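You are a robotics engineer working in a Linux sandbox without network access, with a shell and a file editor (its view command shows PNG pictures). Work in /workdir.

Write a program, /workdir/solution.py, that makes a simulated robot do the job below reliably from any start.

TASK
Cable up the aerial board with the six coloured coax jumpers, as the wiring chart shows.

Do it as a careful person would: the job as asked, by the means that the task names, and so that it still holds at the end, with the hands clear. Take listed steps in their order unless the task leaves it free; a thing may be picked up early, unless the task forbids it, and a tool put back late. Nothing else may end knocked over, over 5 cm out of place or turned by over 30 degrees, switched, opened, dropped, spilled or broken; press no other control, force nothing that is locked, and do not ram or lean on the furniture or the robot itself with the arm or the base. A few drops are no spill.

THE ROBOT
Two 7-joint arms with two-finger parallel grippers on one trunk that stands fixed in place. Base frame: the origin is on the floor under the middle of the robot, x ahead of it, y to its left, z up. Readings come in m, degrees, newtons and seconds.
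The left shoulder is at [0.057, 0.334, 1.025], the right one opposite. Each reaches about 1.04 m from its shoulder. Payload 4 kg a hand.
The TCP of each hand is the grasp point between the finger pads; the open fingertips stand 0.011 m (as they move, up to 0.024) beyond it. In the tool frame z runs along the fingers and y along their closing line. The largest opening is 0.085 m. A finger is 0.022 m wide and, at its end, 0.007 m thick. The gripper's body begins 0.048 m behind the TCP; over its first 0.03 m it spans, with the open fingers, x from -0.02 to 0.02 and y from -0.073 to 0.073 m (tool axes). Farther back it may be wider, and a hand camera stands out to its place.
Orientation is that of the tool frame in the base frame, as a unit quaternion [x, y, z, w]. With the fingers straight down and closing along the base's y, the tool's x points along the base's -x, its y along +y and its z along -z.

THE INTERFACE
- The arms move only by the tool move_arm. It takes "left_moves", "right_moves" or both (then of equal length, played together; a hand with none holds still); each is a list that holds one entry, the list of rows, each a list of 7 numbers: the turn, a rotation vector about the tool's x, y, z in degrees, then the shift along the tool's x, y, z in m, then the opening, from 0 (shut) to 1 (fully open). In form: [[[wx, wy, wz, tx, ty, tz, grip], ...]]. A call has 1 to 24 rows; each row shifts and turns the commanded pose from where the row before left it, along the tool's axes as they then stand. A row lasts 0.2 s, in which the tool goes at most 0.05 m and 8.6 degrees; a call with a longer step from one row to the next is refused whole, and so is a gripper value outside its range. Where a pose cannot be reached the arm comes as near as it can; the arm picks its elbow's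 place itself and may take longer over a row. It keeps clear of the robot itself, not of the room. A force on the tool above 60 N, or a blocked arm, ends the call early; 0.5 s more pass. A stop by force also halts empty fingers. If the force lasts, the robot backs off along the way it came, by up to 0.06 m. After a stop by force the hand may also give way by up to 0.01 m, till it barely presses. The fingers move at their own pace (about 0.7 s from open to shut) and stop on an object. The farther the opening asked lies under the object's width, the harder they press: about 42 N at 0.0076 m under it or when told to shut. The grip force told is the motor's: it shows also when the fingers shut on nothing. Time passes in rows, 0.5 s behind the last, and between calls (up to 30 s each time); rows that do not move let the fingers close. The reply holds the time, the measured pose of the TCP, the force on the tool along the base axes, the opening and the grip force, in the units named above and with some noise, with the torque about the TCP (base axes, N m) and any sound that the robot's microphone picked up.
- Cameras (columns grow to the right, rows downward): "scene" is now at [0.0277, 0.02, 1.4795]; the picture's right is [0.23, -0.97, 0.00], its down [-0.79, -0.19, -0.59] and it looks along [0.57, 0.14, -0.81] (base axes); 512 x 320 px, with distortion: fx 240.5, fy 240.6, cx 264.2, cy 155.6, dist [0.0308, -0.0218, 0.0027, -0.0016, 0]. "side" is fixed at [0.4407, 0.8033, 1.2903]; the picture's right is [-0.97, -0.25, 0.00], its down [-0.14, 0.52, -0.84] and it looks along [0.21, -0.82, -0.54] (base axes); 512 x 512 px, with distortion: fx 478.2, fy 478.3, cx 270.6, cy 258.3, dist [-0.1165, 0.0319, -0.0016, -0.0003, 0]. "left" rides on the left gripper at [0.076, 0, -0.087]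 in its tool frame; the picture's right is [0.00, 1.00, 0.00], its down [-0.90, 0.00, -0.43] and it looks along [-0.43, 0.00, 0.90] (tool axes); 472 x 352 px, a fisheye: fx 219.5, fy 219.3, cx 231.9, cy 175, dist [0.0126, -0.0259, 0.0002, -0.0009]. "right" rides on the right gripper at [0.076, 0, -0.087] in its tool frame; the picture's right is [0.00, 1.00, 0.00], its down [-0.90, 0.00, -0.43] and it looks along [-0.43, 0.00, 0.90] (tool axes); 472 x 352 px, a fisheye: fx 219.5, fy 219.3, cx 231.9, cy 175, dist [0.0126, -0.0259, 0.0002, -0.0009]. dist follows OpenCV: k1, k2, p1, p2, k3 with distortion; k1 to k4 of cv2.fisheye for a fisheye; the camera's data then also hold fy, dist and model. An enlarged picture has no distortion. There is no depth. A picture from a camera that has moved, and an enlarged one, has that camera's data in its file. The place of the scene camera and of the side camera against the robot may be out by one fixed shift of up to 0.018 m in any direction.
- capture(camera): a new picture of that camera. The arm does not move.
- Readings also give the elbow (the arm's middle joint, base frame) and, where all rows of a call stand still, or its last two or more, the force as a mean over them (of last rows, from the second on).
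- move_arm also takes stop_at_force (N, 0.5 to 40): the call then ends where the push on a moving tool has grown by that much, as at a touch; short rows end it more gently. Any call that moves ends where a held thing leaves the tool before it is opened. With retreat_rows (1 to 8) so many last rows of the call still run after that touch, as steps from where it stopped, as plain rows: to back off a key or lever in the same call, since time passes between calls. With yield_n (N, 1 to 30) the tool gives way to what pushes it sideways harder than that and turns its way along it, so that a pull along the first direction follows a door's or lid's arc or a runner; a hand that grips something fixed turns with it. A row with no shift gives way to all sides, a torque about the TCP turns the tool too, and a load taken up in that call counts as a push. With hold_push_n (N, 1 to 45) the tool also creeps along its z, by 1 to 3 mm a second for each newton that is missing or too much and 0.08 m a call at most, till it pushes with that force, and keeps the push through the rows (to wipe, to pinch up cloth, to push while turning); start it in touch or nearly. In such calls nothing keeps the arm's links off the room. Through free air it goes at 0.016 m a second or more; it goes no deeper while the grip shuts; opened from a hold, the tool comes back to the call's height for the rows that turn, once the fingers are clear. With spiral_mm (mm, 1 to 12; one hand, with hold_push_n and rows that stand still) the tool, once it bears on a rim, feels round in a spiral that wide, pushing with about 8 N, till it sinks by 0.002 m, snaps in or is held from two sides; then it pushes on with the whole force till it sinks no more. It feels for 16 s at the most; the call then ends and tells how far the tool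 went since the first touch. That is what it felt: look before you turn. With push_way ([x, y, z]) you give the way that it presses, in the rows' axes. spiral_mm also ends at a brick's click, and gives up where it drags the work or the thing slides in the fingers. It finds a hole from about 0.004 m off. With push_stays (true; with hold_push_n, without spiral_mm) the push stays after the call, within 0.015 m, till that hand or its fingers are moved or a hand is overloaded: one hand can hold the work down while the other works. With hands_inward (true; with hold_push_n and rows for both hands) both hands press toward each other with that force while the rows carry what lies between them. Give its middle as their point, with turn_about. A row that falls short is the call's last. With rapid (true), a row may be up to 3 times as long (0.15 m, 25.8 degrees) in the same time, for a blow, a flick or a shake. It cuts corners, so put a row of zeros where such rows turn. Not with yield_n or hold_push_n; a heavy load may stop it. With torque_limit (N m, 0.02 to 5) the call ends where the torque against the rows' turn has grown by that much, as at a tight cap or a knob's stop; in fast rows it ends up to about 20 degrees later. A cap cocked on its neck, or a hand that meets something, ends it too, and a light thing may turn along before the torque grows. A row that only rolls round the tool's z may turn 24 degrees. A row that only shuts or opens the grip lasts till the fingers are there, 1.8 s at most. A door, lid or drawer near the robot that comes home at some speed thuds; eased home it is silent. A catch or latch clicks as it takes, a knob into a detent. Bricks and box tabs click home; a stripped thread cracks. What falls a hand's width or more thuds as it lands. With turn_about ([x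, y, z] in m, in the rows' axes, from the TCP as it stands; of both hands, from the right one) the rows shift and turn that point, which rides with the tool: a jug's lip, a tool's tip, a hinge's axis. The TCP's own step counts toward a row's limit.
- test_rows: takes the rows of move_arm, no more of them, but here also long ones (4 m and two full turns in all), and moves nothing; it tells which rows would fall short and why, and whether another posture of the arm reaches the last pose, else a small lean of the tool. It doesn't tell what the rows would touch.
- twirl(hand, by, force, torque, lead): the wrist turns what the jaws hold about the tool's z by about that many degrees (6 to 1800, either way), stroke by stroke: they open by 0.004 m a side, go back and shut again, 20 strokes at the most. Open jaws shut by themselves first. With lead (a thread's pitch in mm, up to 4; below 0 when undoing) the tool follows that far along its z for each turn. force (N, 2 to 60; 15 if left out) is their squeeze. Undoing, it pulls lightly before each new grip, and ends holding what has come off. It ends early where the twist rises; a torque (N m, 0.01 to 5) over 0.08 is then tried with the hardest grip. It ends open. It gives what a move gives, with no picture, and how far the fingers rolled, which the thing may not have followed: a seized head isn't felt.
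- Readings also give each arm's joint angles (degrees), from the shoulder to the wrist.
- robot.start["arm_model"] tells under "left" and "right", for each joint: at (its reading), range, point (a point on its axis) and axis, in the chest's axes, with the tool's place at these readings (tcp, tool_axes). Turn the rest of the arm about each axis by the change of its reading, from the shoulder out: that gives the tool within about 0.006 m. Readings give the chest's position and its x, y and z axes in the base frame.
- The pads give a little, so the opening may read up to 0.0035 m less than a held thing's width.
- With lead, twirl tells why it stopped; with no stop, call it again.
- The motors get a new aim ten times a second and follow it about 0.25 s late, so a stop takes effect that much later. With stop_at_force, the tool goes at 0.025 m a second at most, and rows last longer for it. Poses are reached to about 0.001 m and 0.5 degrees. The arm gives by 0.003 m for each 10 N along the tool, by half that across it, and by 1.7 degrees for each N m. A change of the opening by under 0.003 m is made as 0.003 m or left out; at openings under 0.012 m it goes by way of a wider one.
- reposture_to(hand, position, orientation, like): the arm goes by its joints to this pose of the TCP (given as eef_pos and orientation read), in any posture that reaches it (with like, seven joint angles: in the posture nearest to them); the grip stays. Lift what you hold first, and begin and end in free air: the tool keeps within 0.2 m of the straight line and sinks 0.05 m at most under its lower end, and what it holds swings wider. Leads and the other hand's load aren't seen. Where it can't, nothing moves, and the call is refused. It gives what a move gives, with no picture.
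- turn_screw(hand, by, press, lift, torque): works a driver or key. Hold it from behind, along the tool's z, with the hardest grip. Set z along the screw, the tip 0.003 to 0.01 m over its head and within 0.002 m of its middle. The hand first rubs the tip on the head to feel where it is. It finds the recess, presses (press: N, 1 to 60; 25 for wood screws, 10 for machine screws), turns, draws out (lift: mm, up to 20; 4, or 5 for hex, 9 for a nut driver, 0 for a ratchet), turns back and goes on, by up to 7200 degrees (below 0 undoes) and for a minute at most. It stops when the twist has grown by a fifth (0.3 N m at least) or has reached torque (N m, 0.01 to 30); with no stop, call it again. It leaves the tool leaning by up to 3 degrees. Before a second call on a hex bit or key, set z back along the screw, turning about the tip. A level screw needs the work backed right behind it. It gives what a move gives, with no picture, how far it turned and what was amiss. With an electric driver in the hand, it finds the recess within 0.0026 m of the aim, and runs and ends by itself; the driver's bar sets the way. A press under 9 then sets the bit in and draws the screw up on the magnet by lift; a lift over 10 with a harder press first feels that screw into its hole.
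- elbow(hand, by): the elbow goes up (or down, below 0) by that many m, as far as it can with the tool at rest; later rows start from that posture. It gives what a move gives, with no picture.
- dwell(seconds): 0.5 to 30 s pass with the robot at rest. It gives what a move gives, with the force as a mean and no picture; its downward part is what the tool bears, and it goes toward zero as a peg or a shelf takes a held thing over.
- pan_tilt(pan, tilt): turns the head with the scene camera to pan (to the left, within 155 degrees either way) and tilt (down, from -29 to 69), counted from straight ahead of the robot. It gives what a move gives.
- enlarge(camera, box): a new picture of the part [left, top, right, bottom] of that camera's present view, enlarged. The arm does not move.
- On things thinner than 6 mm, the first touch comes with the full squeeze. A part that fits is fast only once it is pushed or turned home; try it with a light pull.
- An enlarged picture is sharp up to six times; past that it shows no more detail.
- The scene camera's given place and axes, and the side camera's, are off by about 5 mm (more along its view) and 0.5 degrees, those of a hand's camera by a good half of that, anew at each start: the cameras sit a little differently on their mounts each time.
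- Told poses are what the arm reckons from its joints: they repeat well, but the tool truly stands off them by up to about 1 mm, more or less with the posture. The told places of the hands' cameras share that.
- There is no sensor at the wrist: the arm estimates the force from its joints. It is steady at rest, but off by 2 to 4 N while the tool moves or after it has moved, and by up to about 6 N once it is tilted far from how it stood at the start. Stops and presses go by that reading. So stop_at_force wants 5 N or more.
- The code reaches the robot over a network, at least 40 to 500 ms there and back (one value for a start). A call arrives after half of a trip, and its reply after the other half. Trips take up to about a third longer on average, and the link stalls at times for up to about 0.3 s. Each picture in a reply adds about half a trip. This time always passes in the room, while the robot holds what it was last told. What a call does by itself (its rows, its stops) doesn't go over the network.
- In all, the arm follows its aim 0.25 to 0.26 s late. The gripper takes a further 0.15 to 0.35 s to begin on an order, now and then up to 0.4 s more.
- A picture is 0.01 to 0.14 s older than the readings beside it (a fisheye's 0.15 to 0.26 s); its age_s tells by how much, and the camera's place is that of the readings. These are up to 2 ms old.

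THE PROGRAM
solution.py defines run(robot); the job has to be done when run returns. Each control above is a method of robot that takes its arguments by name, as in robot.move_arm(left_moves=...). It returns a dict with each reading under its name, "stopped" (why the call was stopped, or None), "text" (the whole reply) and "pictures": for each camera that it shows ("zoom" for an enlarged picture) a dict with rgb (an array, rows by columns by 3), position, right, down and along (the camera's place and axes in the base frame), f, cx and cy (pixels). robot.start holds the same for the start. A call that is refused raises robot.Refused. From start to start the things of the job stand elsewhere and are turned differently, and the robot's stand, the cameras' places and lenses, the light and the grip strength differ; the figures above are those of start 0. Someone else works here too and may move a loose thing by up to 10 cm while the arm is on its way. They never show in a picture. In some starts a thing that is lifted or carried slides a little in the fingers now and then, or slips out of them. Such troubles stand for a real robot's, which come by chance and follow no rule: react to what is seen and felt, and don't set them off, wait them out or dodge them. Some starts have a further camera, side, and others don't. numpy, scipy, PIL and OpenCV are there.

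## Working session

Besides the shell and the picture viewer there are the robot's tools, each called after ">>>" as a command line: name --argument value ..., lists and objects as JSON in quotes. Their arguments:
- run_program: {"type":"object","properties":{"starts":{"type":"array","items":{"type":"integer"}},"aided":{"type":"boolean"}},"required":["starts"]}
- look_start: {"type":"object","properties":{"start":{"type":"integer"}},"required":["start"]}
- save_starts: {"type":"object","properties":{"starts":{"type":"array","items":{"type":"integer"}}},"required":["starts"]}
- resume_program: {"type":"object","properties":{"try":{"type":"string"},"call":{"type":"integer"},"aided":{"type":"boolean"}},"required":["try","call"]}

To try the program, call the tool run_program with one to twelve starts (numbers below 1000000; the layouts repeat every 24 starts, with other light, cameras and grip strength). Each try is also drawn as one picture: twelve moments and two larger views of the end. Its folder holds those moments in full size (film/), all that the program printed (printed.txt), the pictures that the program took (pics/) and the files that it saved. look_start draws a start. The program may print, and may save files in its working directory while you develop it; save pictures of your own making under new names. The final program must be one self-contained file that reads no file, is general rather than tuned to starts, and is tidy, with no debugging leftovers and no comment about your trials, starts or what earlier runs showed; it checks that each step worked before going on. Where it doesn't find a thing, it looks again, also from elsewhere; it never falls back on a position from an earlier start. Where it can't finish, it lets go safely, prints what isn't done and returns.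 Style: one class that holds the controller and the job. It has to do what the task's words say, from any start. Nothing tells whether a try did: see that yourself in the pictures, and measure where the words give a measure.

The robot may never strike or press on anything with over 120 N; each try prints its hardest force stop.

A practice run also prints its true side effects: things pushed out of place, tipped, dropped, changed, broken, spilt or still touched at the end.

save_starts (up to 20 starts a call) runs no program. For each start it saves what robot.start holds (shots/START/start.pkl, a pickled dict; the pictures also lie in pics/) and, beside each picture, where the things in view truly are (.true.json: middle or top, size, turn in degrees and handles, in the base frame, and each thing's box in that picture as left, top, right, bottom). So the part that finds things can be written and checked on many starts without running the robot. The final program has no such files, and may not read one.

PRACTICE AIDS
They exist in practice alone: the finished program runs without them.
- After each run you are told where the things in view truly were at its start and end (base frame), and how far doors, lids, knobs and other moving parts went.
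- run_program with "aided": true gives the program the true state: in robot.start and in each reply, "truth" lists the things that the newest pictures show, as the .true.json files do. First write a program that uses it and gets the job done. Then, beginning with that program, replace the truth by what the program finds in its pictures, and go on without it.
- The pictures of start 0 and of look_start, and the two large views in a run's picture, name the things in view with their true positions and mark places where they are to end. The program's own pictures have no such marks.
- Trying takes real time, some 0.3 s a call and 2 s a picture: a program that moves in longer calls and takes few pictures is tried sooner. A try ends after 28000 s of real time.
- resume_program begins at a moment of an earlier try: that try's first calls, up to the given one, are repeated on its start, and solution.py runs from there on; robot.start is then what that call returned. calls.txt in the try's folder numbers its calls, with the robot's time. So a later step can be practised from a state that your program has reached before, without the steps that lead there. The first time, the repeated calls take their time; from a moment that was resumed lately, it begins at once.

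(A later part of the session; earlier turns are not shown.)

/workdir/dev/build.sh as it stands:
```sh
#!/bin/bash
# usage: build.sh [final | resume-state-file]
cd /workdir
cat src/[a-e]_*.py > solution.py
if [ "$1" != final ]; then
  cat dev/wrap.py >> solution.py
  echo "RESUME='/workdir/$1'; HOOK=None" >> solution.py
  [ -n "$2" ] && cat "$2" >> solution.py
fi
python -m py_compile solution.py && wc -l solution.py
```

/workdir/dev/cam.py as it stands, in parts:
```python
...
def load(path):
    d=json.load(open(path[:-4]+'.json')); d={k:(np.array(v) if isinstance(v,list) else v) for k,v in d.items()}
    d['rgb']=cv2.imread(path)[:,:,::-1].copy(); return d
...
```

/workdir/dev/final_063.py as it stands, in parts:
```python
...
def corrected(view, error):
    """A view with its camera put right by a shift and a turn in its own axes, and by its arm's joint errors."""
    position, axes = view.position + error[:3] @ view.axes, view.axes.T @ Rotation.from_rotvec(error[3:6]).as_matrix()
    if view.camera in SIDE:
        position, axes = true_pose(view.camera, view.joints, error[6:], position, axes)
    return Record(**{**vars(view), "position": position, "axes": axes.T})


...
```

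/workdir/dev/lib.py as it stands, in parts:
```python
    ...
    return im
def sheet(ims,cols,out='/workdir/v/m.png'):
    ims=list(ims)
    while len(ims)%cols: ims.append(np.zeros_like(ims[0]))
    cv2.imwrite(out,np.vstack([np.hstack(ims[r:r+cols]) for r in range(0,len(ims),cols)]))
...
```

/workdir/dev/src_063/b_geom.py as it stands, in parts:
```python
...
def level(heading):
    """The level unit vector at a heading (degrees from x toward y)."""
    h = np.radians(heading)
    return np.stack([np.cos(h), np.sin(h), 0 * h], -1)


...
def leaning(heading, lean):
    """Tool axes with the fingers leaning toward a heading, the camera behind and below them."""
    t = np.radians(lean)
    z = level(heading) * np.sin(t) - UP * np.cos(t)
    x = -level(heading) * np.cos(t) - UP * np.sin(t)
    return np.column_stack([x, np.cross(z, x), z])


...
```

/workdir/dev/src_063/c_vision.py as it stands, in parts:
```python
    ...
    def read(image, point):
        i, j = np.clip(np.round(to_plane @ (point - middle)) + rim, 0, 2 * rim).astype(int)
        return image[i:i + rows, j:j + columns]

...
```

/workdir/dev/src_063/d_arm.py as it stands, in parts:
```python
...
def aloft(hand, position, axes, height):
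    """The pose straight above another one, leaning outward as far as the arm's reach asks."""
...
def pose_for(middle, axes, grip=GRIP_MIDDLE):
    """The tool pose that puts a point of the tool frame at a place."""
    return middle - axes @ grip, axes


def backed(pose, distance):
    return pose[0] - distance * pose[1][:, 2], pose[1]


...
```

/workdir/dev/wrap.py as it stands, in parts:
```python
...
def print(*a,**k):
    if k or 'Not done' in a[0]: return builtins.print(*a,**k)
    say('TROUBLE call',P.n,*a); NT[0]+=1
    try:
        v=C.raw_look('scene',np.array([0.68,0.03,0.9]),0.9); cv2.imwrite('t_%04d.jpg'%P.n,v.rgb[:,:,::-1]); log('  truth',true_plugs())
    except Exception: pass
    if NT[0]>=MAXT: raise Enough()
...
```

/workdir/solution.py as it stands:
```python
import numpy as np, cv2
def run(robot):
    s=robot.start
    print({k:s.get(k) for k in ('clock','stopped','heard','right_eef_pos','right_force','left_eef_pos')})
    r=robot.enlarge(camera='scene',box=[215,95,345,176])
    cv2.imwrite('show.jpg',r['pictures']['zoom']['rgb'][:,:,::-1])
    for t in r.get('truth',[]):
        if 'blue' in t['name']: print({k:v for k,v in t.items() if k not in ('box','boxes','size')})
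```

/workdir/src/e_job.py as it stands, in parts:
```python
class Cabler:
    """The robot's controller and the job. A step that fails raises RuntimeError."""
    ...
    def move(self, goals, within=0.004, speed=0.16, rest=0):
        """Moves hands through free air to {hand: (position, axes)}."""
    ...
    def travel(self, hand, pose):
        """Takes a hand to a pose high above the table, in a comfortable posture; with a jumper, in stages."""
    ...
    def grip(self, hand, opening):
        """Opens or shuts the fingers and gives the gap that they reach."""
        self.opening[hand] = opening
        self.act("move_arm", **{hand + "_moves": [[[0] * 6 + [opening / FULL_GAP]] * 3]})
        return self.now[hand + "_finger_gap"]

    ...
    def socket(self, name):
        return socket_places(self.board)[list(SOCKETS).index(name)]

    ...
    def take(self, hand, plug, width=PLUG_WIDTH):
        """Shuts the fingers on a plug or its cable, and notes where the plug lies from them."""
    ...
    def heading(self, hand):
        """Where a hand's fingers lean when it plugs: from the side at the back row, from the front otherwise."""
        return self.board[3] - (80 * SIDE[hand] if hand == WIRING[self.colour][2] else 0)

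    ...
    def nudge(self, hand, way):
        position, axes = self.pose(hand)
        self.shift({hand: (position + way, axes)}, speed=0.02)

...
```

```bash
cd /workdir; grep -h "seated" runs/052_start*/log.txt runs/047_start*/log.txt runs/062*/log.txt | grep array | sed -E 's/.*, *([0-9.]+) *\]\), ([0-9]+)\)/\1 \2/' | sort | uniq -c; cat src/[a-e]_*.py > solution.py; cat >> solution.py <<'E'

def run(robot):
    s=dict(robot.start)
    pics={k:robot.capture(camera=k)['pictures'][k] for k in ('scene','left','right')}
    s['pictures']=pics
    class R:
        start=s; Refused=robot.Refused
        def __getattr__(self,k): return getattr(robot,k)
    C=Cabler(R()); C.board=np.array([0.595,0.025,0.791,-4.2]); C.colour='blue'; C.seated=set()
    def tr():
        r=robot.capture(camera='scene'); return [(t['centre'],t.get('tilt')) for t in r['truth'] if t['name']=='blue coax plug']
    hand='left'
    plug = Record(middle=C.socket('SPLITTER B') + SEATED * UP, axis=-UP)
    pose = pose_for(plug.middle, leaning(C.heading(hand), 45))
    outside = backed((pose[0] - 0.11 * level(C.heading(hand)), pose[1]), 0.06)
    C.grip(hand,NARROW_GAP); C.travel(hand, aloft(hand, *outside, ALOFT_Z)); C.move({hand: outside}, 0.01)
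    C.move({hand: backed(pose, 0.06)}, speed=0.1); C.move({hand: pose}, 0.002, speed=0.04)
    print(tr()); C.take(hand,plug); print('took',tr(),C.now['left_force'],C.now.get('heard'))
    for k in range(8):
        C.nudge(hand,0.002*UP); print(k,C.now['left_eef_pos'],C.now['left_force'],C.now.get('heard'),tr())
E
```

```text
     48 0.803 0
    123 0.803 1
     51 0.803 2
     16 0.803 3
      3 0.803 4
      1 0.803 5
      2 0.804 0
      2 0.804 1
      3 0.804 2
      1 0.805 7
```

>>> resume_program --try "063_start121" --call 527 --aided true

```text
start 121: the program ran to its end; ended at 979 s after 27 calls; force stops 0; side effects: blue jumper a is still touched; picture: runs/065_start121/film.png
truly, at the start (base frame, m): black coax jumper middle [0.514, 0.254, 0.743]; black coax plug middle [0.596, 0.289, 0.747], turned 97.0 degrees; black coax plug middle [0.603, 0.242, 0.747], turned -82.0 degrees; white coax jumper middle [0.812, -0.012, 0.745]; white coax plug middle [0.864, -0.086, 0.747], turned 18.0 degrees; white coax plug middle [0.796, -0.104, 0.747], turned 23.0 degrees; yellow coax jumper middle [0.923, 0.279, 0.743]; yellow coax plug middle [0.849, 0.228, 0.747], turned -73.0 degrees; yellow coax plug middle [0.834, 0.273, 0.747], turned -73.0 degrees; red coax jumper middle [0.472, -0.243, 0.74]; red coax plug middle [0.557, -0.267, 0.747], turned 59.0 degrees; red coax plug middle [0.533, -0.309, 0.747], turned 59.0 degrees; blue coax jumper middle [0.806, -0.006, 0.745]; blue coax plug middle [0.78, 0.08, 0.748], turned -132.0 degrees; blue coax plug middle [0.841, 0.079, 0.747], turned 173.0 degrees; green coax jumper middle [0.727, -0.323, 0.743]
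truly, at the end (base frame, m): black coax jumper middle [0.649, 0.176, 0.882]; black coax plug middle [0.684, 0.153, 0.803], turned 135.0 degrees; black coax plug middle [0.605, 0.158, 0.803], turned 142.0 degrees; white coax jumper middle [0.643, 0.1, 0.886]; white coax plug middle [0.602, 0.107, 0.803], turned -135.0 degrees; white coax plug middle [0.679, 0.081, 0.803], turned -93.0 degrees; yellow coax jumper middle [0.641, 0.061, 0.848]; yellow coax plug middle [0.675, 0.021, 0.804], turned 131.0 degrees; yellow coax plug middle [0.594, 0.026, 0.809], turned -108.0 degrees; red coax jumper middle [0.472, -0.243, 0.74]; red coax plug middle [0.557, -0.267, 0.747], turned 59.0 degrees; red coax plug middle [0.533, -0.308, 0.747], turned 57.0 degrees; blue coax jumper middle [0.628, -0.11, 0.856]; blue coax plug middle [0.589, -0.075, 0.82], turned -76.0 degrees; blue coax plug middle [0.669, -0.049, 0.805], turned 162.0 degrees; green coax jumper middle [0.567, -0.233, 0.753]
[([0.589, -0.077, 0.805], 6), ([0.669, -0.049, 0.805], 7)]
took [([0.589, -0.075, 0.805], 1), ([0.669, -0.049, 0.805], 7)] [-0.1, -1.1, 0.8] None
0 [0.5769, -0.0739, 0.8211] [0.7, -1.9, -3.0] None [([0.589, -0.075, 0.805], 1), ([0.669, -0.049, 0.805], 7)]
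1 [0.5769, -0.0739, 0.8223] [-0.4, -2.3, -7.7] None [([0.589, -0.075, 0.806], 1), ([0.669, -0.049, 0.805], 7)]
2 [0.5774, -0.0739, 0.8271] [2.0, -2.3, 3.3] pop [([0.589, -0.075, 0.811], 2), ([0.669, -0.049, 0.805], 7)]
3 [0.5774, -0.074, 0.8271] [3.3, -2.0, 2.5] None [([0.589, -0.075, 0.811], 2), ([0.669, -0.049, 0.805], 7)]
4 [0.5774, -0.0739, 0.8281] [4.1, -3.4, 0.9] None [([0.589, -0.075, 0.812], 2), ([0.669, -0.049, 0.805], 7)]
5 [0.5776, -0.0736, 0.8336] [-0.1, 0.4, -1.2] None [([0.59, -0.075, 0.817], 2), ([0.669, -0.049, 0.805], 6)]
6 [0.5765, -0.0742, 0.8346] [0.7, 0.0, -0.8] None [([0.589, -0.075, 0.818], 2), ([0.669, -0.049, 0.805], 6)]
7 [0.5767, -0.074, 0.8368] [0.7, 0.1, -1.6] None [([0.589, -0.075, 0.82], 2), ([0.669, -0.049, 0.805], 6)]
```

```bash
cd /workdir; dev/build.sh final; cmp solution.py dev/final_063.py && echo same; cat > dev/lastpics.py <<'E'
import sys,glob,json,cv2,numpy as np
ims=[]
for d in sorted(glob.glob('/workdir/runs/%s_start*'%sys.argv[1])):
    fs=sorted(glob.glob(d+'/pics/*_zoom.json'),key=lambda f:int(f.split('/')[-1].split('_')[0]))
    sc=[f for f in fs if json.load(open(f))['position'][2]>1.4]
    im=cv2.imread(sc[-7][:-5]+'.png'); h,w=im.shape[:2]
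    im=cv2.resize(im[int(h*.08):int(h*.74),int(w*.3):int(w*.86)],(420,310),interpolation=cv2.INTER_CUBIC)
    cv2.putText(im,d.split('start')[-1],(4,16),0,0.6,(0,0,255),2); ims.append(im)
while len(ims)%4: ims.append(0*ims[0])
cv2.imwrite('/workdir/v/m.png',np.vstack([np.hstack(ims[r:r+4]) for r in range(0,len(ims),4)]))
E
python dev/lastpics.py 063
```

```text
1484 solution.py
same
```

View /workdir/v/m.png

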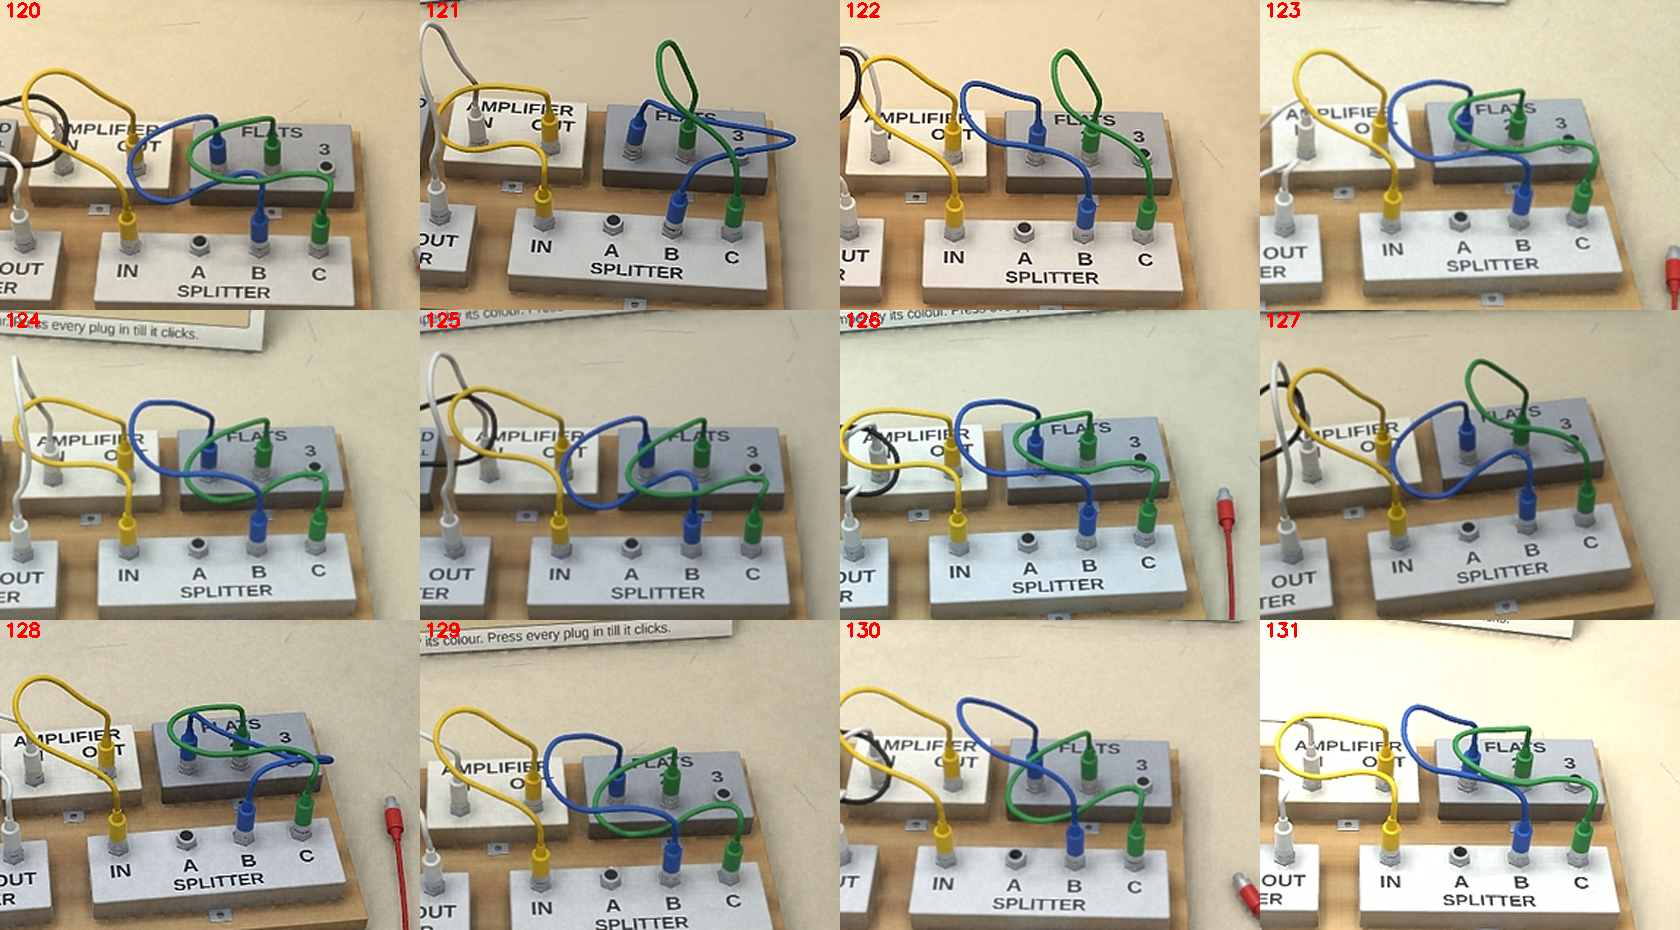

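>>> run_program --starts '[132,133,134,135,136,137,138,139,140,141,142,143]' --aided false

```text
start 132: the program ran to its end; ended at 885 s after 560 calls; force stops 0; side effects: none; picture: runs/066_start132/film.png
truly, at the start (base frame, m): black coax jumper middle [0.566, 0.241, 0.743]; black coax plug middle [0.647, 0.278, 0.747], turned -62.0 degrees; black coax plug middle [0.655, 0.231, 0.747], turned 96.0 degrees; white coax jumper middle [0.824, -0.078, 0.743]; white coax plug middle [0.876, -0.147, 0.747], turned 23.0 degrees; white coax plug middle [0.842, -0.165, 0.747], turned -154.0 degrees; yellow coax jumper middle [0.85, 0.276, 0.743]; yellow coax plug middle [0.762, 0.258, 0.747], turned -96.0 degrees; yellow coax plug middle [0.766, 0.306, 0.747], turned -96.0 degrees; red coax jumper middle [0.47, -0.235, 0.741]; red coax plug middle [0.553, -0.202, 0.747], turned -84.0 degrees; red coax plug middle [0.558, -0.25, 0.747], turned -84.0 degrees; blue coax jumper middle [0.839, 0.04, 0.743]; blue coax plug middle [0.844, 0.13, 0.747], turned -17.0 degrees; blue coax plug middle [0.89, 0.113, 0.747], turned 158.0 degrees; green coax jumper middle [0.72, -0.267, 0.743]
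truly, at the end (base frame, m): black coax jumper middle [0.657, 0.188, 0.873]; black coax plug middle [0.691, 0.154, 0.803], turned 134.0 degrees; black coax plug middle [0.612, 0.159, 0.803], turned 135.0 degrees; white coax jumper middle [0.664, 0.127, 0.851]; white coax plug middle [0.685, 0.082, 0.803], turned 150.0 degrees; white coax plug middle [0.608, 0.108, 0.803], turned -98.0 degrees; yellow coax jumper middle [0.646, 0.058, 0.87]; yellow coax plug middle [0.602, 0.026, 0.803], turned -154.0 degrees; yellow coax plug middle [0.681, 0.022, 0.803], turned -134.0 degrees; red coax jumper middle [0.632, -0.079, 0.884]; red coax plug middle [0.598, -0.028, 0.803], turned -141.0 degrees; red coax plug middle [0.669, -0.133, 0.803], turned -121.0 degrees; blue coax jumper middle [0.631, -0.025, 0.865]; blue coax plug middle [0.594, -0.074, 0.803], turned -148.0 degrees; blue coax plug middle [0.676, -0.046, 0.803], turned -89.0 degrees; green coax jumper middle [0.63, -0.069, 0.838]

start 133: the program ran to its end; ended at 1001 s after 602 calls; force stops 0; side effects: none; picture: runs/066_start133/film.png
truly, at the start (base frame, m): black coax jumper middle [0.511, 0.211, 0.743]; black coax plug middle [0.57, 0.278, 0.747], turned -57.0 degrees; black coax plug middle [0.596, 0.238, 0.747], turned -57.0 degrees; white coax jumper middle [0.854, -0.027, 0.743]; white coax plug middle [0.868, -0.115, 0.747], turned -153.0 degrees; white coax plug middle [0.82, -0.11, 0.747], turned -9.0 degrees; yellow coax jumper middle [0.788, 0.244, 0.743]; yellow coax plug middle [0.711, 0.199, 0.747], turned -78.0 degrees; yellow coax plug middle [0.699, 0.245, 0.747], turned -77.0 degrees; red coax jumper middle [0.562, -0.328, 0.743]; red coax plug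 middle [0.632, -0.272, 0.747], turned -66.0 degrees; red coax plug middle [0.651, -0.317, 0.747], turned -66.0 degrees; blue coax jumper middle [0.811, 0.078, 0.743]; blue coax plug middle [0.809, 0.168, 0.747], turned -10.0 degrees; blue coax plug middle [0.855, 0.156, 0.747], turned -13.0 degrees; green coax jumper middle [0.879, -0.3, 0.743]
truly, at the end (base frame, m): black coax jumper middle [0.664, 0.087, 0.858]; black coax plug middle [0.623, 0.129, 0.803], turned 34.0 degrees; black coax plug middle [0.702, 0.124, 0.803], turned -156.0 degrees; white coax jumper middle [0.678, 0.088, 0.874]; white coax plug middle [0.62, 0.078, 0.803], turned 150.0 degrees; white coax plug middle [0.698, 0.052, 0.803], turned -136.0 degrees; yellow coax jumper middle [0.666, 0.029, 0.861]; yellow coax plug middle [0.694, -0.007, 0.803], turned 125.0 degrees; yellow coax plug middle [0.616, -0.005, 0.803], turned -89.0 degrees; red coax jumper middle [0.675, -0.088, 0.862]; red coax plug middle [0.686, -0.163, 0.803], turned 149.0 degrees; red coax plug middle [0.612, -0.059, 0.803], turned -40.0 degrees; blue coax jumper middle [0.645, -0.056, 0.83]; blue coax plug middle [0.61, -0.106, 0.803], turned -159.0 degrees; blue coax plug middle [0.691, -0.076, 0.803], turned -113.0 degrees; green coax jumper middle [0.644, -0.101, 0.838]

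start 134: the program ran to its end; ended at 1088 s after 606 calls; force stops 0; side effects: none; picture: runs/066_start134/film.png
truly, at the start (base frame, m): black coax jumper middle [0.485, 0.219, 0.743]; black coax plug middle [0.573, 0.238, 0.747], turned 87.0 degrees; black coax plug middle [0.57, 0.19, 0.747], turned -94.0 degrees; white coax jumper middle [0.782, -0.086, 0.743]; white coax plug middle [0.81, -0.17, 0.747], turned 0.0 degrees; white coax plug middle [0.762, -0.173, 0.747], turned -1.0 degrees; yellow coax jumper middle [0.822, 0.234, 0.743]; yellow coax plug middle [0.732, 0.231, 0.747], turned -106.0 degrees; yellow coax plug middle [0.744, 0.278, 0.747], turned -106.0 degrees; red coax jumper middle [0.542, -0.302, 0.743]; red coax plug middle [0.623, -0.264, 0.747], turned -79.0 degrees; red coax plug middle [0.631, -0.311, 0.747], turned -79.0 degrees; blue coax jumper middle [0.842, -0.047, 0.743]; blue coax plug middle [0.821, 0.04, 0.747], turned 1.0 degrees; blue coax plug middle [0.869, 0.038, 0.747], turned -1.0 degrees; green coax jumper middle [0.897, -0.302, 0.743]
truly, at the end (base frame, m): black coax jumper middle [0.621, 0.134, 0.881]; black coax plug middle [0.658, 0.112, 0.803], turned 136.0 degrees; black coax plug middle [0.578, 0.111, 0.803], turned 138.0 degrees; white coax jumper middle [0.624, 0.083, 0.835]; white coax plug middle [0.659, 0.041, 0.803], turned -178.0 degrees; white coax plug middle [0.579, 0.059, 0.803], turned -131.0 degrees; yellow coax jumper middle [0.622, 0.012, 0.869]; yellow coax plug middle [0.58, -0.023, 0.803], turned -146.0 degrees; yellow coax plug middle [0.66, -0.019, 0.803], turned -134.0 degrees; red coax jumper middle [0.621, -0.136, 0.883]; red coax plug middle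 [0.581, -0.077, 0.803], turned -136.0 degrees; red coax plug middle [0.662, -0.176, 0.803], turned -133.0 degrees; blue coax jumper middle [0.613, -0.069, 0.836]; blue coax plug middle [0.582, -0.123, 0.803], turned -138.0 degrees; blue coax plug middle [0.661, -0.087, 0.803], turned -144.0 degrees; green coax jumper middle [0.63, -0.123, 0.845]

start 135: the program ran to its end; ended at 1041 s after 613 calls; force stops 0; side effects: none; picture: runs/066_start135/film.png
truly, at the start (base frame, m): black coax jumper middle [0.603, 0.249, 0.743]; black coax plug middle [0.688, 0.276, 0.747], turned -64.0 degrees; black coax plug middle [0.69, 0.228, 0.747], turned 90.0 degrees; white coax jumper middle [0.873, -0.022, 0.743]; white coax plug middle [0.858, -0.11, 0.747], turned -34.0 degrees; white coax plug middle [0.815, -0.088, 0.747], turned 155.0 degrees; yellow coax jumper middle [0.845, 0.277, 0.743]; yellow coax plug middle [0.756, 0.273, 0.747], turned -106.0 degrees; yellow coax plug middle [0.767, 0.32, 0.747], turned -105.0 degrees; red coax jumper middle [0.579, -0.217, 0.743]; red coax plug middle [0.669, -0.22, 0.747], turned -106.0 degrees; red coax plug middle [0.655, -0.266, 0.747], turned -106.0 degrees; blue coax jumper middle [0.833, -0.018, 0.744]; blue coax plug middle [0.819, 0.033, 0.747], turned -142.0 degrees; blue coax plug middle [0.856, 0.063, 0.747], turned -137.0 degrees; green coax jumper middle [0.943, -0.252, 0.743]
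truly, at the end (base frame, m): black coax jumper middle [0.661, 0.171, 0.881]; black coax plug middle [0.697, 0.148, 0.803], turned 138.0 degrees; black coax plug middle [0.618, 0.147, 0.803], turned 138.0 degrees; white coax jumper middle [0.666, 0.111, 0.823]; white coax plug middle [0.699, 0.077, 0.803], turned -154.0 degrees; white coax plug middle [0.619, 0.095, 0.803], turned -143.0 degrees; yellow coax jumper middle [0.662, 0.047, 0.871]; yellow coax plug middle [0.621, 0.013, 0.803], turned -148.0 degrees; yellow coax plug middle [0.7, 0.017, 0.803], turned -128.0 degrees; red coax jumper middle [0.663, -0.098, 0.883]; red coax plug middle [0.622, -0.041, 0.803], turned -139.0 degrees; red coax plug middle [0.703, -0.139, 0.803], turned -130.0 degrees; blue coax jumper middle [0.691, -0.046, 0.817]; blue coax plug middle [0.701, -0.052, 0.803], turned 95.0 degrees; blue coax plug middle [0.623, -0.087, 0.803], turned 166.0 degrees; green coax jumper middle [0.669, -0.092, 0.879]

start 136: the program ran to its end; ended at 988 s after 599 calls; force stops 0; side effects: none; picture: runs/066_start136/film.png
truly, at the start (base frame, m): black coax jumper middle [0.548, 0.276, 0.743]; black coax plug middle [0.637, 0.275, 0.747], turned -83.0 degrees; black coax plug middle [0.623, 0.229, 0.747], turned 71.0 degrees; white coax jumper middle [0.819, -0.064, 0.745]; white coax plug middle [0.86, -0.143, 0.747], turned 17.0 degrees; white coax plug middle [0.805, -0.153, 0.747], turned 7.0 degrees; yellow coax jumper middle [0.823, 0.321, 0.743]; yellow coax plug middle [0.751, 0.271, 0.747], turned -70.0 degrees; yellow coax plug middle [0.733, 0.316, 0.747], turned -85.0 degrees; red coax jumper middle [0.594, -0.29, 0.743]; red coax plug middle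 [0.676, -0.255, 0.747], turned -81.0 degrees; red coax plug middle [0.682, -0.303, 0.747], turned -81.0 degrees; blue coax jumper middle [0.824, -0.025, 0.745]; blue coax plug middle [0.835, 0.065, 0.747], turned 166.0 degrees; blue coax plug middle [0.88, 0.043, 0.747], turned 158.0 degrees; green coax jumper middle [0.884, -0.281, 0.743]
truly, at the end (base frame, m): black coax jumper middle [0.666, 0.171, 0.876]; black coax plug middle [0.699, 0.145, 0.803], turned 137.0 degrees; black coax plug middle [0.62, 0.145, 0.803], turned 137.0 degrees; white coax jumper middle [0.658, 0.082, 0.887]; white coax plug middle [0.62, 0.093, 0.803], turned -130.0 degrees; white coax plug middle [0.699, 0.072, 0.803], turned -111.0 degrees; yellow coax jumper middle [0.658, 0.042, 0.874]; yellow coax plug middle [0.62, 0.011, 0.803], turned -136.0 degrees; yellow coax plug middle [0.699, 0.012, 0.803], turned -133.0 degrees; red coax jumper middle [0.659, -0.101, 0.883]; red coax plug middle [0.62, -0.043, 0.803], turned -137.0 degrees; red coax plug middle [0.698, -0.143, 0.803], turned -134.0 degrees; blue coax jumper middle [0.663, -0.113, 0.834]; blue coax plug middle [0.619, -0.089, 0.803], turned -73.0 degrees; blue coax plug middle [0.698, -0.056, 0.803], turned 157.0 degrees; green coax jumper middle [0.651, -0.084, 0.84]

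start 137: the program ran to its end; ended at 1009 s after 575 calls; force stops 0; side effects: none; picture: runs/066_start137/film.png
truly, at the start (base frame, m): black coax jumper middle [0.591, 0.27, 0.743]; black coax plug middle [0.676, 0.296, 0.747], turned -65.0 degrees; black coax plug middle [0.678, 0.248, 0.747], turned 89.0 degrees; white coax jumper middle [0.765, 0.006, 0.743]; white coax plug middle [0.822, -0.062, 0.747], turned -28.0 degrees; white coax plug middle [0.778, -0.082, 0.747], turned 23.0 degrees; yellow coax jumper middle [0.831, 0.319, 0.743]; yellow coax plug middle [0.753, 0.276, 0.747], turned -79.0 degrees; yellow coax plug middle [0.742, 0.322, 0.747], turned -79.0 degrees; red coax jumper middle [0.543, -0.257, 0.743]; red coax plug middle [0.632, -0.245, 0.747], turned -97.0 degrees; red coax plug middle [0.625, -0.293, 0.747], turned -97.0 degrees; blue coax jumper middle [0.866, 0.015, 0.743]; blue coax plug middle [0.794, 0.067, 0.747], turned 43.0 degrees; blue coax plug middle [0.832, 0.097, 0.747], turned 40.0 degrees; green coax jumper middle [0.794, -0.202, 0.743]
truly, at the end (base frame, m): black coax jumper middle [0.618, 0.195, 0.88]; black coax plug middle [0.655, 0.17, 0.803], turned 140.0 degrees; black coax plug middle [0.575, 0.17, 0.803], turned 137.0 degrees; white coax jumper middle [0.615, 0.112, 0.887]; white coax plug middle [0.576, 0.118, 0.803], turned -132.0 degrees; white coax plug middle [0.655, 0.098, 0.803], turned -101.0 degrees; yellow coax jumper middle [0.618, 0.067, 0.873]; yellow coax plug middle [0.576, 0.036, 0.803], turned -140.0 degrees; yellow coax plug middle [0.655, 0.038, 0.803], turned -128.0 degrees; red coax jumper middle [0.64, -0.044, 0.861]; red coax plug middle [0.655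, -0.118, 0.803], turned 154.0 degrees; red coax plug middle [0.575, -0.018, 0.803], turned -38.0 degrees; blue coax jumper middle [0.607, -0.011, 0.836]; blue coax plug middle [0.575, -0.064, 0.803], turned -147.0 degrees; blue coax plug middle [0.655, -0.03, 0.803], turned -140.0 degrees; green coax jumper middle [0.607, -0.062, 0.836]

start 138: the program ran to its end; ended at 999 s after 589 calls; force stops 0; side effects: none; picture: runs/066_start138/film.png
truly, at the start (base frame, m): black coax jumper middle [0.532, 0.348, 0.743]; black coax plug middle [0.62, 0.338, 0.747], turned -74.0 degrees; black coax plug middle [0.602, 0.293, 0.747], turned 65.0 degrees; white coax jumper middle [0.867, -0.031, 0.743]; white coax plug middle [0.871, -0.12, 0.747], turned -169.0 degrees; white coax plug middle [0.824, -0.11, 0.747], turned -15.0 degrees; yellow coax jumper middle [0.825, 0.282, 0.743]; yellow coax plug middle [0.738, 0.301, 0.747], turned -120.0 degrees; yellow coax plug middle [0.76, 0.343, 0.747], turned -120.0 degrees; red coax jumper middle [0.56, -0.178, 0.743]; red coax plug middle [0.645, -0.151, 0.747], turned -87.0 degrees; red coax plug middle [0.647, -0.199, 0.747], turned -87.0 degrees; blue coax jumper middle [0.807, 0.116, 0.743]; blue coax plug middle [0.811, 0.205, 0.747], turned -18.0 degrees; blue coax plug middle [0.857, 0.19, 0.747], turned -18.0 degrees; green coax jumper middle [0.894, -0.259, 0.743]
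truly, at the end (base frame, m): black coax jumper middle [0.662, 0.233, 0.881]; black coax plug middle [0.7, 0.211, 0.803], turned 141.0 degrees; black coax plug middle [0.62, 0.209, 0.803], turned 138.0 degrees; white coax jumper middle [0.684, 0.177, 0.865]; white coax plug middle [0.623, 0.158, 0.804], turned 135.0 degrees; white coax plug middle [0.701, 0.139, 0.803], turned -133.0 degrees; yellow coax jumper middle [0.673, 0.113, 0.852]; yellow coax plug middle [0.703, 0.078, 0.803], turned 148.0 degrees; yellow coax plug middle [0.624, 0.075, 0.803], turned -90.0 degrees; red coax jumper middle [0.667, -0.035, 0.883]; red coax plug middle [0.626, 0.021, 0.803], turned -135.0 degrees; red coax plug middle [0.707, -0.077, 0.803], turned -134.0 degrees; blue coax jumper middle [0.661, 0.024, 0.836]; blue coax plug middle [0.705, 0.011, 0.803], turned 166.0 degrees; blue coax plug middle [0.626, -0.025, 0.803], turned -126.0 degrees; green coax jumper middle [0.669, -0.021, 0.87]

start 139: the program ran to its end; ended at 1016 s after 631 calls; force stops 0; side effects: none; picture: runs/066_start139/film.png
truly, at the start (base frame, m): black coax jumper middle [0.524, 0.266, 0.743]; black coax plug middle [0.593, 0.323, 0.747], turned -62.0 degrees; black coax plug middle [0.613, 0.28, 0.747], turned -64.0 degrees; white coax jumper middle [0.818, -0.089, 0.743]; white coax plug middle [0.854, -0.17, 0.747], turned -160.0 degrees; white coax plug middle [0.807, -0.178, 0.747], turned 6.0 degrees; yellow coax jumper middle [0.86, 0.277, 0.743]; yellow coax plug middle [0.776, 0.248, 0.747], turned -89.0 degrees; yellow coax plug middle [0.773, 0.296, 0.747], turned -89.0 degrees; red coax jumper middle [0.531, -0.304, 0.743]; red coax plug middle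 [0.593, -0.24, 0.747], turned -58.0 degrees; red coax plug middle [0.617, -0.282, 0.747], turned -59.0 degrees; blue coax jumper middle [0.783, -0.001, 0.743]; blue coax plug middle [0.817, 0.082, 0.747], turned -38.0 degrees; blue coax plug middle [0.855, 0.052, 0.747], turned -37.0 degrees; green coax jumper middle [0.812, -0.255, 0.743]
truly, at the end (base frame, m): black coax jumper middle [0.645, 0.138, 0.87]; black coax plug middle [0.599, 0.169, 0.803], turned 39.0 degrees; black coax plug middle [0.679, 0.172, 0.803], turned -145.0 degrees; white coax jumper middle [0.647, 0.12, 0.885]; white coax plug middle [0.601, 0.118, 0.803], turned 166.0 degrees; white coax plug middle [0.681, 0.1, 0.803], turned -126.0 degrees; yellow coax jumper middle [0.644, 0.067, 0.874]; yellow coax plug middle [0.604, 0.036, 0.803], turned -142.0 degrees; yellow coax plug middle [0.683, 0.04, 0.803], turned -138.0 degrees; red coax jumper middle [0.648, -0.07, 0.884]; red coax plug middle [0.606, -0.019, 0.803], turned -136.0 degrees; red coax plug middle [0.689, -0.115, 0.803], turned -132.0 degrees; blue coax jumper middle [0.65, -0.078, 0.866]; blue coax plug middle [0.608, -0.064, 0.803], turned -179.0 degrees; blue coax plug middle [0.686, -0.027, 0.803], turned -156.0 degrees; green coax jumper middle [0.65, -0.071, 0.879]

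start 140: the program ran to its end; ended at 978 s after 600 calls; force stops 0; side effects: none; picture: runs/066_start140/film.png
truly, at the start (base frame, m): black coax jumper middle [0.486, 0.28, 0.743]; black coax plug middle [0.575, 0.287, 0.747], turned 79.0 degrees; black coax plug middle [0.566, 0.24, 0.747], turned 80.0 degrees; white coax jumper middle [0.826, -0.11, 0.743]; white coax plug middle [0.852, -0.195, 0.747], turned -155.0 degrees; white coax plug middle [0.804, -0.196, 0.747], turned -1.0 degrees; yellow coax jumper middle [0.888, 0.254, 0.743]; yellow coax plug middle [0.799, 0.242, 0.747], turned -100.0 degrees; yellow coax plug middle [0.806, 0.29, 0.747], turned -100.0 degrees; red coax jumper middle [0.528, -0.303, 0.743]; red coax plug middle [0.615, -0.28, 0.747], turned 86.0 degrees; red coax plug middle [0.614, -0.328, 0.747], turned -90.0 degrees; blue coax jumper middle [0.769, 0.166, 0.743]; blue coax plug middle [0.691, 0.216, 0.747], turned -149.0 degrees; blue coax plug middle [0.732, 0.241, 0.747], turned 33.0 degrees; green coax jumper middle [0.765, -0.314, 0.743]
truly, at the end (base frame, m): black coax jumper middle [0.647, 0.137, 0.883]; black coax plug middle [0.681, 0.117, 0.803], turned 134.0 degrees; black coax plug middle [0.602, 0.121, 0.803], turned 140.0 degrees; white coax jumper middle [0.636, 0.059, 0.887]; white coax plug middle [0.598, 0.069, 0.803], turned -163.0 degrees; white coax plug middle [0.677, 0.045, 0.803], turned -147.0 degrees; yellow coax jumper middle [0.637, 0.017, 0.872]; yellow coax plug middle [0.595, -0.013, 0.803], turned -141.0 degrees; yellow coax plug middle [0.674, -0.015, 0.803], turned -147.0 degrees; red coax jumper middle [0.657, -0.096, 0.858]; red coax plug middle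 [0.666, -0.17, 0.803], turned 153.0 degrees; red coax plug middle [0.593, -0.067, 0.803], turned -44.0 degrees; blue coax jumper middle [0.622, -0.06, 0.84]; blue coax plug middle [0.671, -0.082, 0.803], turned 151.0 degrees; blue coax plug middle [0.59, -0.113, 0.803], turned -78.0 degrees; green coax jumper middle [0.629, -0.139, 0.887]

start 141: the program ran to its end; ended at 936 s after 569 calls; force stops 0; side effects: none; picture: runs/066_start141/film.png
truly, at the start (base frame, m): black coax jumper middle [0.546, 0.362, 0.743]; black coax plug middle [0.609, 0.424, 0.747], turned -38.0 degrees; black coax plug middle [0.633, 0.382, 0.747], turned 116.0 degrees; white coax jumper middle [0.857, -0.003, 0.743]; white coax plug middle [0.876, -0.091, 0.747], turned -160.0 degrees; white coax plug middle [0.828, -0.088, 0.747], turned -6.0 degrees; yellow coax jumper middle [0.847, 0.346, 0.743]; yellow coax plug middle [0.759, 0.361, 0.747], turned -117.0 degrees; yellow coax plug middle [0.78, 0.404, 0.747], turned -117.0 degrees; red coax jumper middle [0.527, -0.216, 0.743]; red coax plug middle [0.602, -0.167, 0.747], turned -68.0 degrees; red coax plug middle [0.617, -0.213, 0.747], turned -72.0 degrees; blue coax jumper middle [0.898, 0.131, 0.743]; blue coax plug middle [0.848, 0.205, 0.747], turned 23.0 degrees; blue coax plug middle [0.894, 0.22, 0.747], turned 20.0 degrees; green coax jumper middle [0.779, -0.225, 0.743]
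truly, at the end (base frame, m): black coax jumper middle [0.628, 0.171, 0.852]; black coax plug middle [0.587, 0.212, 0.803], turned 42.0 degrees; black coax plug middle [0.666, 0.21, 0.803], turned -156.0 degrees; white coax jumper middle [0.641, 0.184, 0.845]; white coax plug middle [0.665, 0.139, 0.803], turned 148.0 degrees; white coax plug middle [0.586, 0.16, 0.803], turned -95.0 degrees; yellow coax jumper middle [0.635, 0.115, 0.856]; yellow coax plug middle [0.663, 0.079, 0.803], turned 125.0 degrees; yellow coax plug middle [0.584, 0.078, 0.803], turned -91.0 degrees; red coax jumper middle [0.621, -0.035, 0.883]; red coax plug middle [0.583, 0.024, 0.803], turned -137.0 degrees; red coax plug middle [0.66, -0.077, 0.803], turned -137.0 degrees; blue coax jumper middle [0.616, 0.034, 0.845]; blue coax plug middle [0.582, -0.022, 0.803], turned -150.0 degrees; blue coax plug middle [0.662, 0.011, 0.803], turned -137.0 degrees; green coax jumper middle [0.619, -0.017, 0.836]

start 142: the program ran to its end; ended at 920 s after 589 calls; force stops 0; side effects: none; picture: runs/066_start142/film.png
truly, at the start (base frame, m): black coax jumper middle [0.593, 0.403, 0.743]; black coax plug middle [0.682, 0.409, 0.747], turned -79.0 degrees; black coax plug middle [0.672, 0.362, 0.747], turned 75.0 degrees; white coax jumper middle [0.851, -0.01, 0.743]; white coax plug middle [0.883, -0.093, 0.747], turned -172.0 degrees; white coax plug middle [0.836, -0.098, 0.747], turned 87.0 degrees; yellow coax jumper middle [0.9, 0.351, 0.743]; yellow coax plug middle [0.817, 0.317, 0.747], turned -85.0 degrees; yellow coax plug middle [0.812, 0.364, 0.747], turned -85.0 degrees; red coax jumper middle [0.589, -0.185, 0.743]; red coax plug middle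 [0.659, -0.13, 0.747], turned -65.0 degrees; red coax plug middle [0.678, -0.174, 0.747], turned -66.0 degrees; blue coax jumper middle [0.765, 0.082, 0.743]; blue coax plug middle [0.795, 0.166, 0.747], turned -29.0 degrees; blue coax plug middle [0.834, 0.138, 0.747], turned -35.0 degrees; green coax jumper middle [0.822, -0.109, 0.743]
truly, at the end (base frame, m): black coax jumper middle [0.655, 0.207, 0.845]; black coax plug middle [0.607, 0.248, 0.803], turned 36.0 degrees; black coax plug middle [0.686, 0.246, 0.803], turned -151.0 degrees; white coax jumper middle [0.662, 0.22, 0.847]; white coax plug middle [0.684, 0.174, 0.803], turned 137.0 degrees; white coax plug middle [0.605, 0.196, 0.803], turned -77.0 degrees; yellow coax jumper middle [0.649, 0.152, 0.847]; yellow coax plug middle [0.682, 0.114, 0.803], turned 124.0 degrees; yellow coax plug middle [0.603, 0.114, 0.803], turned -116.0 degrees; red coax jumper middle [0.662, 0.03, 0.867]; red coax plug middle [0.677, -0.042, 0.803], turned 152.0 degrees; red coax plug middle [0.601, 0.06, 0.803], turned -41.0 degrees; blue coax jumper middle [0.642, 0.065, 0.838]; blue coax plug middle [0.68, 0.046, 0.803], turned 153.0 degrees; blue coax plug middle [0.6, 0.014, 0.803], turned -93.0 degrees; green coax jumper middle [0.631, 0.025, 0.852]
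yellow jumper: move_arm was stopped: stopped in row 4 (left hand): the held thing left the tool; the commanded pose is now the measured one

start 143: the program ran to its end; ended at 992 s after 610 calls; force stops 0; side effects: none; picture: runs/066_start143/film.png
truly, at the start (base frame, m): black coax jumper middle [0.546, 0.262, 0.743]; black coax plug middle [0.611, 0.324, 0.747], turned -38.0 degrees; black coax plug middle [0.633, 0.281, 0.747], turned 116.0 degrees; white coax jumper middle [0.804, -0.012, 0.745]; white coax plug middle [0.844, -0.09, 0.747], turned 25.0 degrees; white coax plug middle [0.803, -0.102, 0.747], turned 14.0 degrees; yellow coax jumper middle [0.79, 0.271, 0.743]; yellow coax plug middle [0.728, 0.207, 0.747], turned -62.0 degrees; yellow coax plug middle [0.704, 0.249, 0.747], turned -62.0 degrees; red coax jumper middle [0.577, -0.256, 0.743]; red coax plug middle [0.665, -0.271, 0.747], turned -114.0 degrees; red coax plug middle [0.645, -0.314, 0.747], turned -114.0 degrees; blue coax jumper middle [0.836, 0.066, 0.746]; blue coax plug middle [0.827, 0.151, 0.747], turned 178.0 degrees; blue coax plug middle [0.863, 0.152, 0.747], turned 176.0 degrees; green coax jumper middle [0.915, -0.191, 0.743]
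truly, at the end (base frame, m): black coax jumper middle [0.666, 0.092, 0.858]; black coax plug middle [0.623, 0.131, 0.803], turned 39.0 degrees; black coax plug middle [0.702, 0.131, 0.803], turned -155.0 degrees; white coax jumper middle [0.667, 0.083, 0.884]; white coax plug middle [0.623, 0.08, 0.803], turned -144.0 degrees; white coax plug middle [0.702, 0.059, 0.803], turned -87.0 degrees; yellow coax jumper middle [0.671, 0.034, 0.861]; yellow coax plug middle [0.701, -0.001, 0.803], turned 141.0 degrees; yellow coax plug middle [0.622, -0.002, 0.803], turned -80.0 degrees; red coax jumper middle [0.661, -0.115, 0.883]; red coax plug middle [0.622, -0.056, 0.803], turned -134.0 degrees; red coax plug middle [0.701, -0.157, 0.803], turned -141.0 degrees; blue coax jumper middle [0.652, -0.044, 0.848]; blue coax plug middle [0.701, -0.069, 0.803], turned 122.0 degrees; blue coax plug middle [0.622, -0.102, 0.803], turned 3.0 degrees; green coax jumper middle [0.667, -0.104, 0.875]
```

```bash
cd /workdir; python dev/lastpics.py 066; cat runs/066*/printed.txt | cut -c1-150; ls runs/066_start135/film
```

```text
yellow jumper: move_arm was stopped: stopped in row 4 (left hand): the held thing left the tool; the commanded pose is now the measured one
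00_0s.png
01_44s.png
02_85s.png
03_112s.png
04_175s.png
05_250s.png
06_346s.png
07_481s.png
08_668s.png
09_782s.png
10_914s.png
11_1041s.png
```

View /workdir/v/m.png

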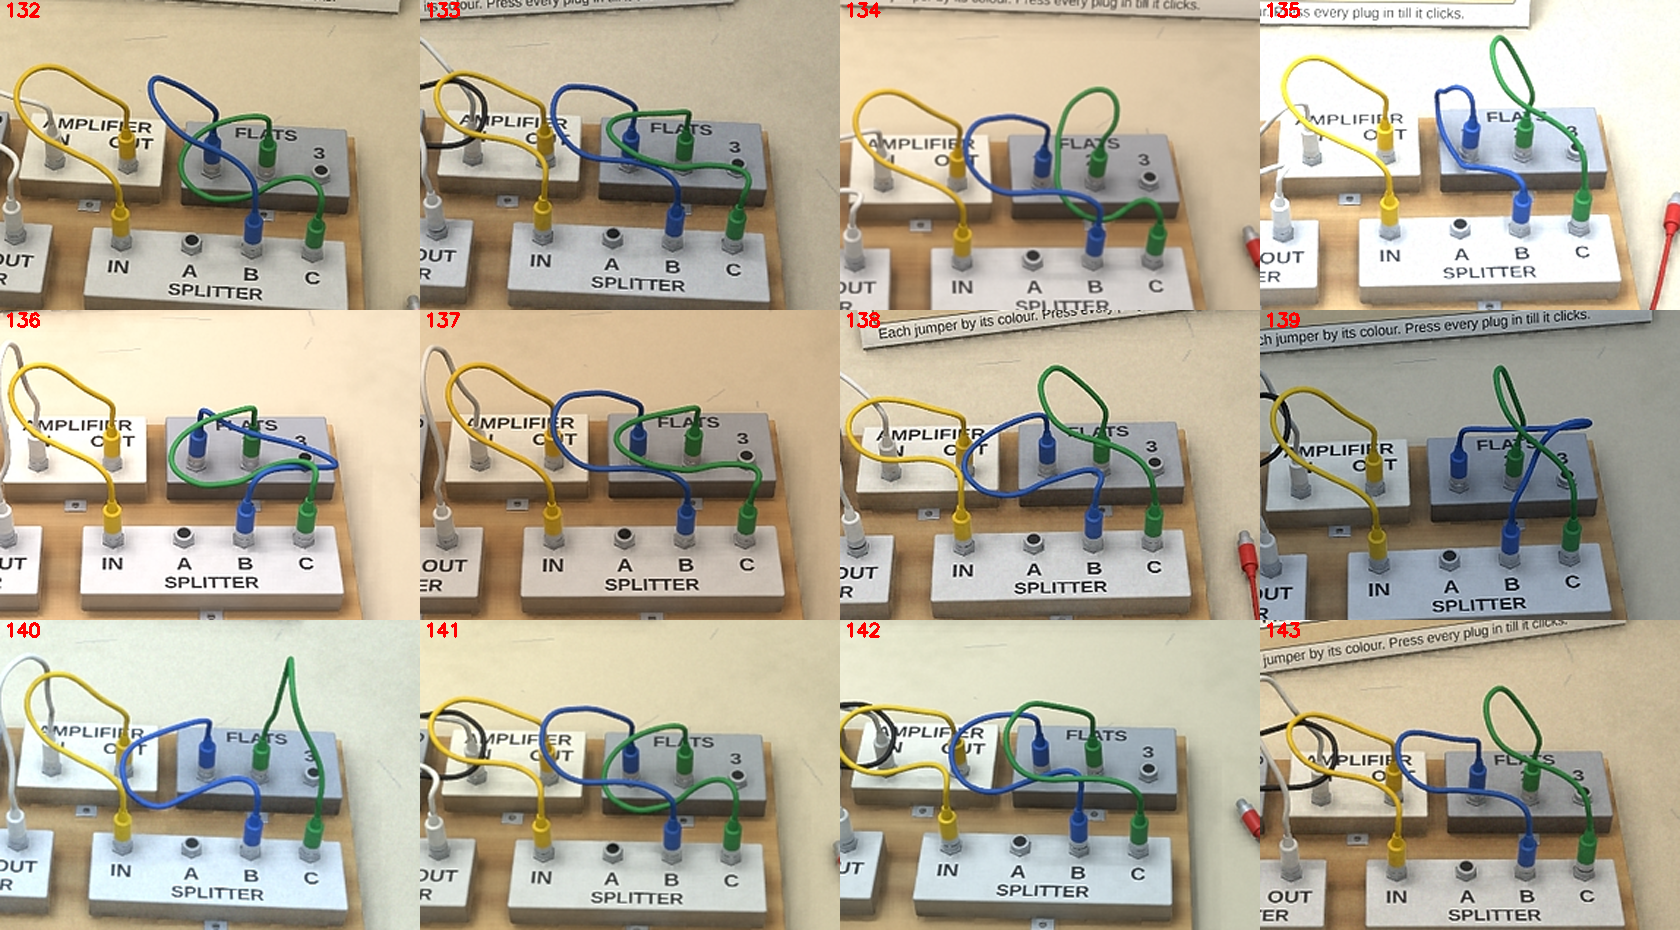

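```bash
cd /workdir; python - <<'E'
import glob,json
for d in sorted(glob.glob('runs/063_start*')+glob.glob('runs/066_start*')):
    fs=sorted(glob.glob(d+'/pics/*_zoom.json'),key=lambda f:int(f.split('/')[-1].split('_')[0]))
    sc=[int(f.split('/')[-1].split('_')[0]) for f in fs if json.load(open(f))['position'][2]>1.4]
    g=[n for i,n in enumerate(sc) if i==0 or n-sc[i-1]>1]
    print(d[-3:],len(sc),g,open(d+'/printed.txt').read().strip()[:60])
E
grep -v -E "^[0-9]+ [0-9.]+ s [a-z_]+$" runs/063_start126/calls.txt | head
```

```text
120 55 [6, 58, 65, 160, 252, 339, 432, 539] 
121 55 [6, 58, 64, 163, 260, 357, 463, 582] 
122 55 [6, 56, 58, 158, 251, 340, 446, 555] 
123 55 [6, 58, 64, 166, 276, 365, 454, 558] 
124 55 [6, 57, 64, 163, 256, 347, 437, 440, 542] 
125 55 [6, 56, 58, 160, 260, 355, 472, 580] 
126 55 [6, 57, 63, 162, 165, 271, 381, 470, 573] yellow jumper: move_arm was stopped: stopped in row 5 (right
127 55 [6, 56, 58, 160, 253, 340, 438, 603] green jumper: the plug has shifted in the fingers
128 55 [6, 56, 58, 71, 170, 291, 382, 496, 605, 612] 
129 55 [6, 58, 64, 73, 164, 319, 406, 495, 603] 
130 55 [6, 56, 58, 158, 267, 380, 470, 578] yellow jumper: move_arm was stopped: stopped in row 4 (right
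131 62 [6, 56, 58, 161, 271, 294, 385, 489, 597] yellow jumper: move_arm was stopped: stopped in row 1 (left 
132 55 [6, 56, 58, 161, 256, 343, 435, 523] 
133 55 [6, 56, 58, 160, 267, 365, 455, 564] 
134 55 [6, 57, 59, 163, 274, 363, 453, 578] 
135 55 [6, 56, 58, 160, 267, 360, 478, 481, 583, 586] 
136 55 [6, 56, 58, 160, 259, 349, 352, 459, 567] 
137 55 [6, 57, 65, 161, 256, 345, 436, 544] 
138 55 [6, 56, 58, 160, 270, 361, 449, 556] 
139 55 [6, 56, 58, 161, 270, 359, 475, 586] 
140 55 [6, 56, 58, 159, 279, 368, 370, 459, 565] 
141 55 [6, 56, 58, 160, 253, 344, 435, 442, 525] 
142 55 [6, 56, 58, 161, 256, 363, 462, 556] yellow jumper: move_arm was stopped: stopped in row 4 (left 
143 55 [6, 56, 58, 159, 253, 340, 343, 451, 578] 
```

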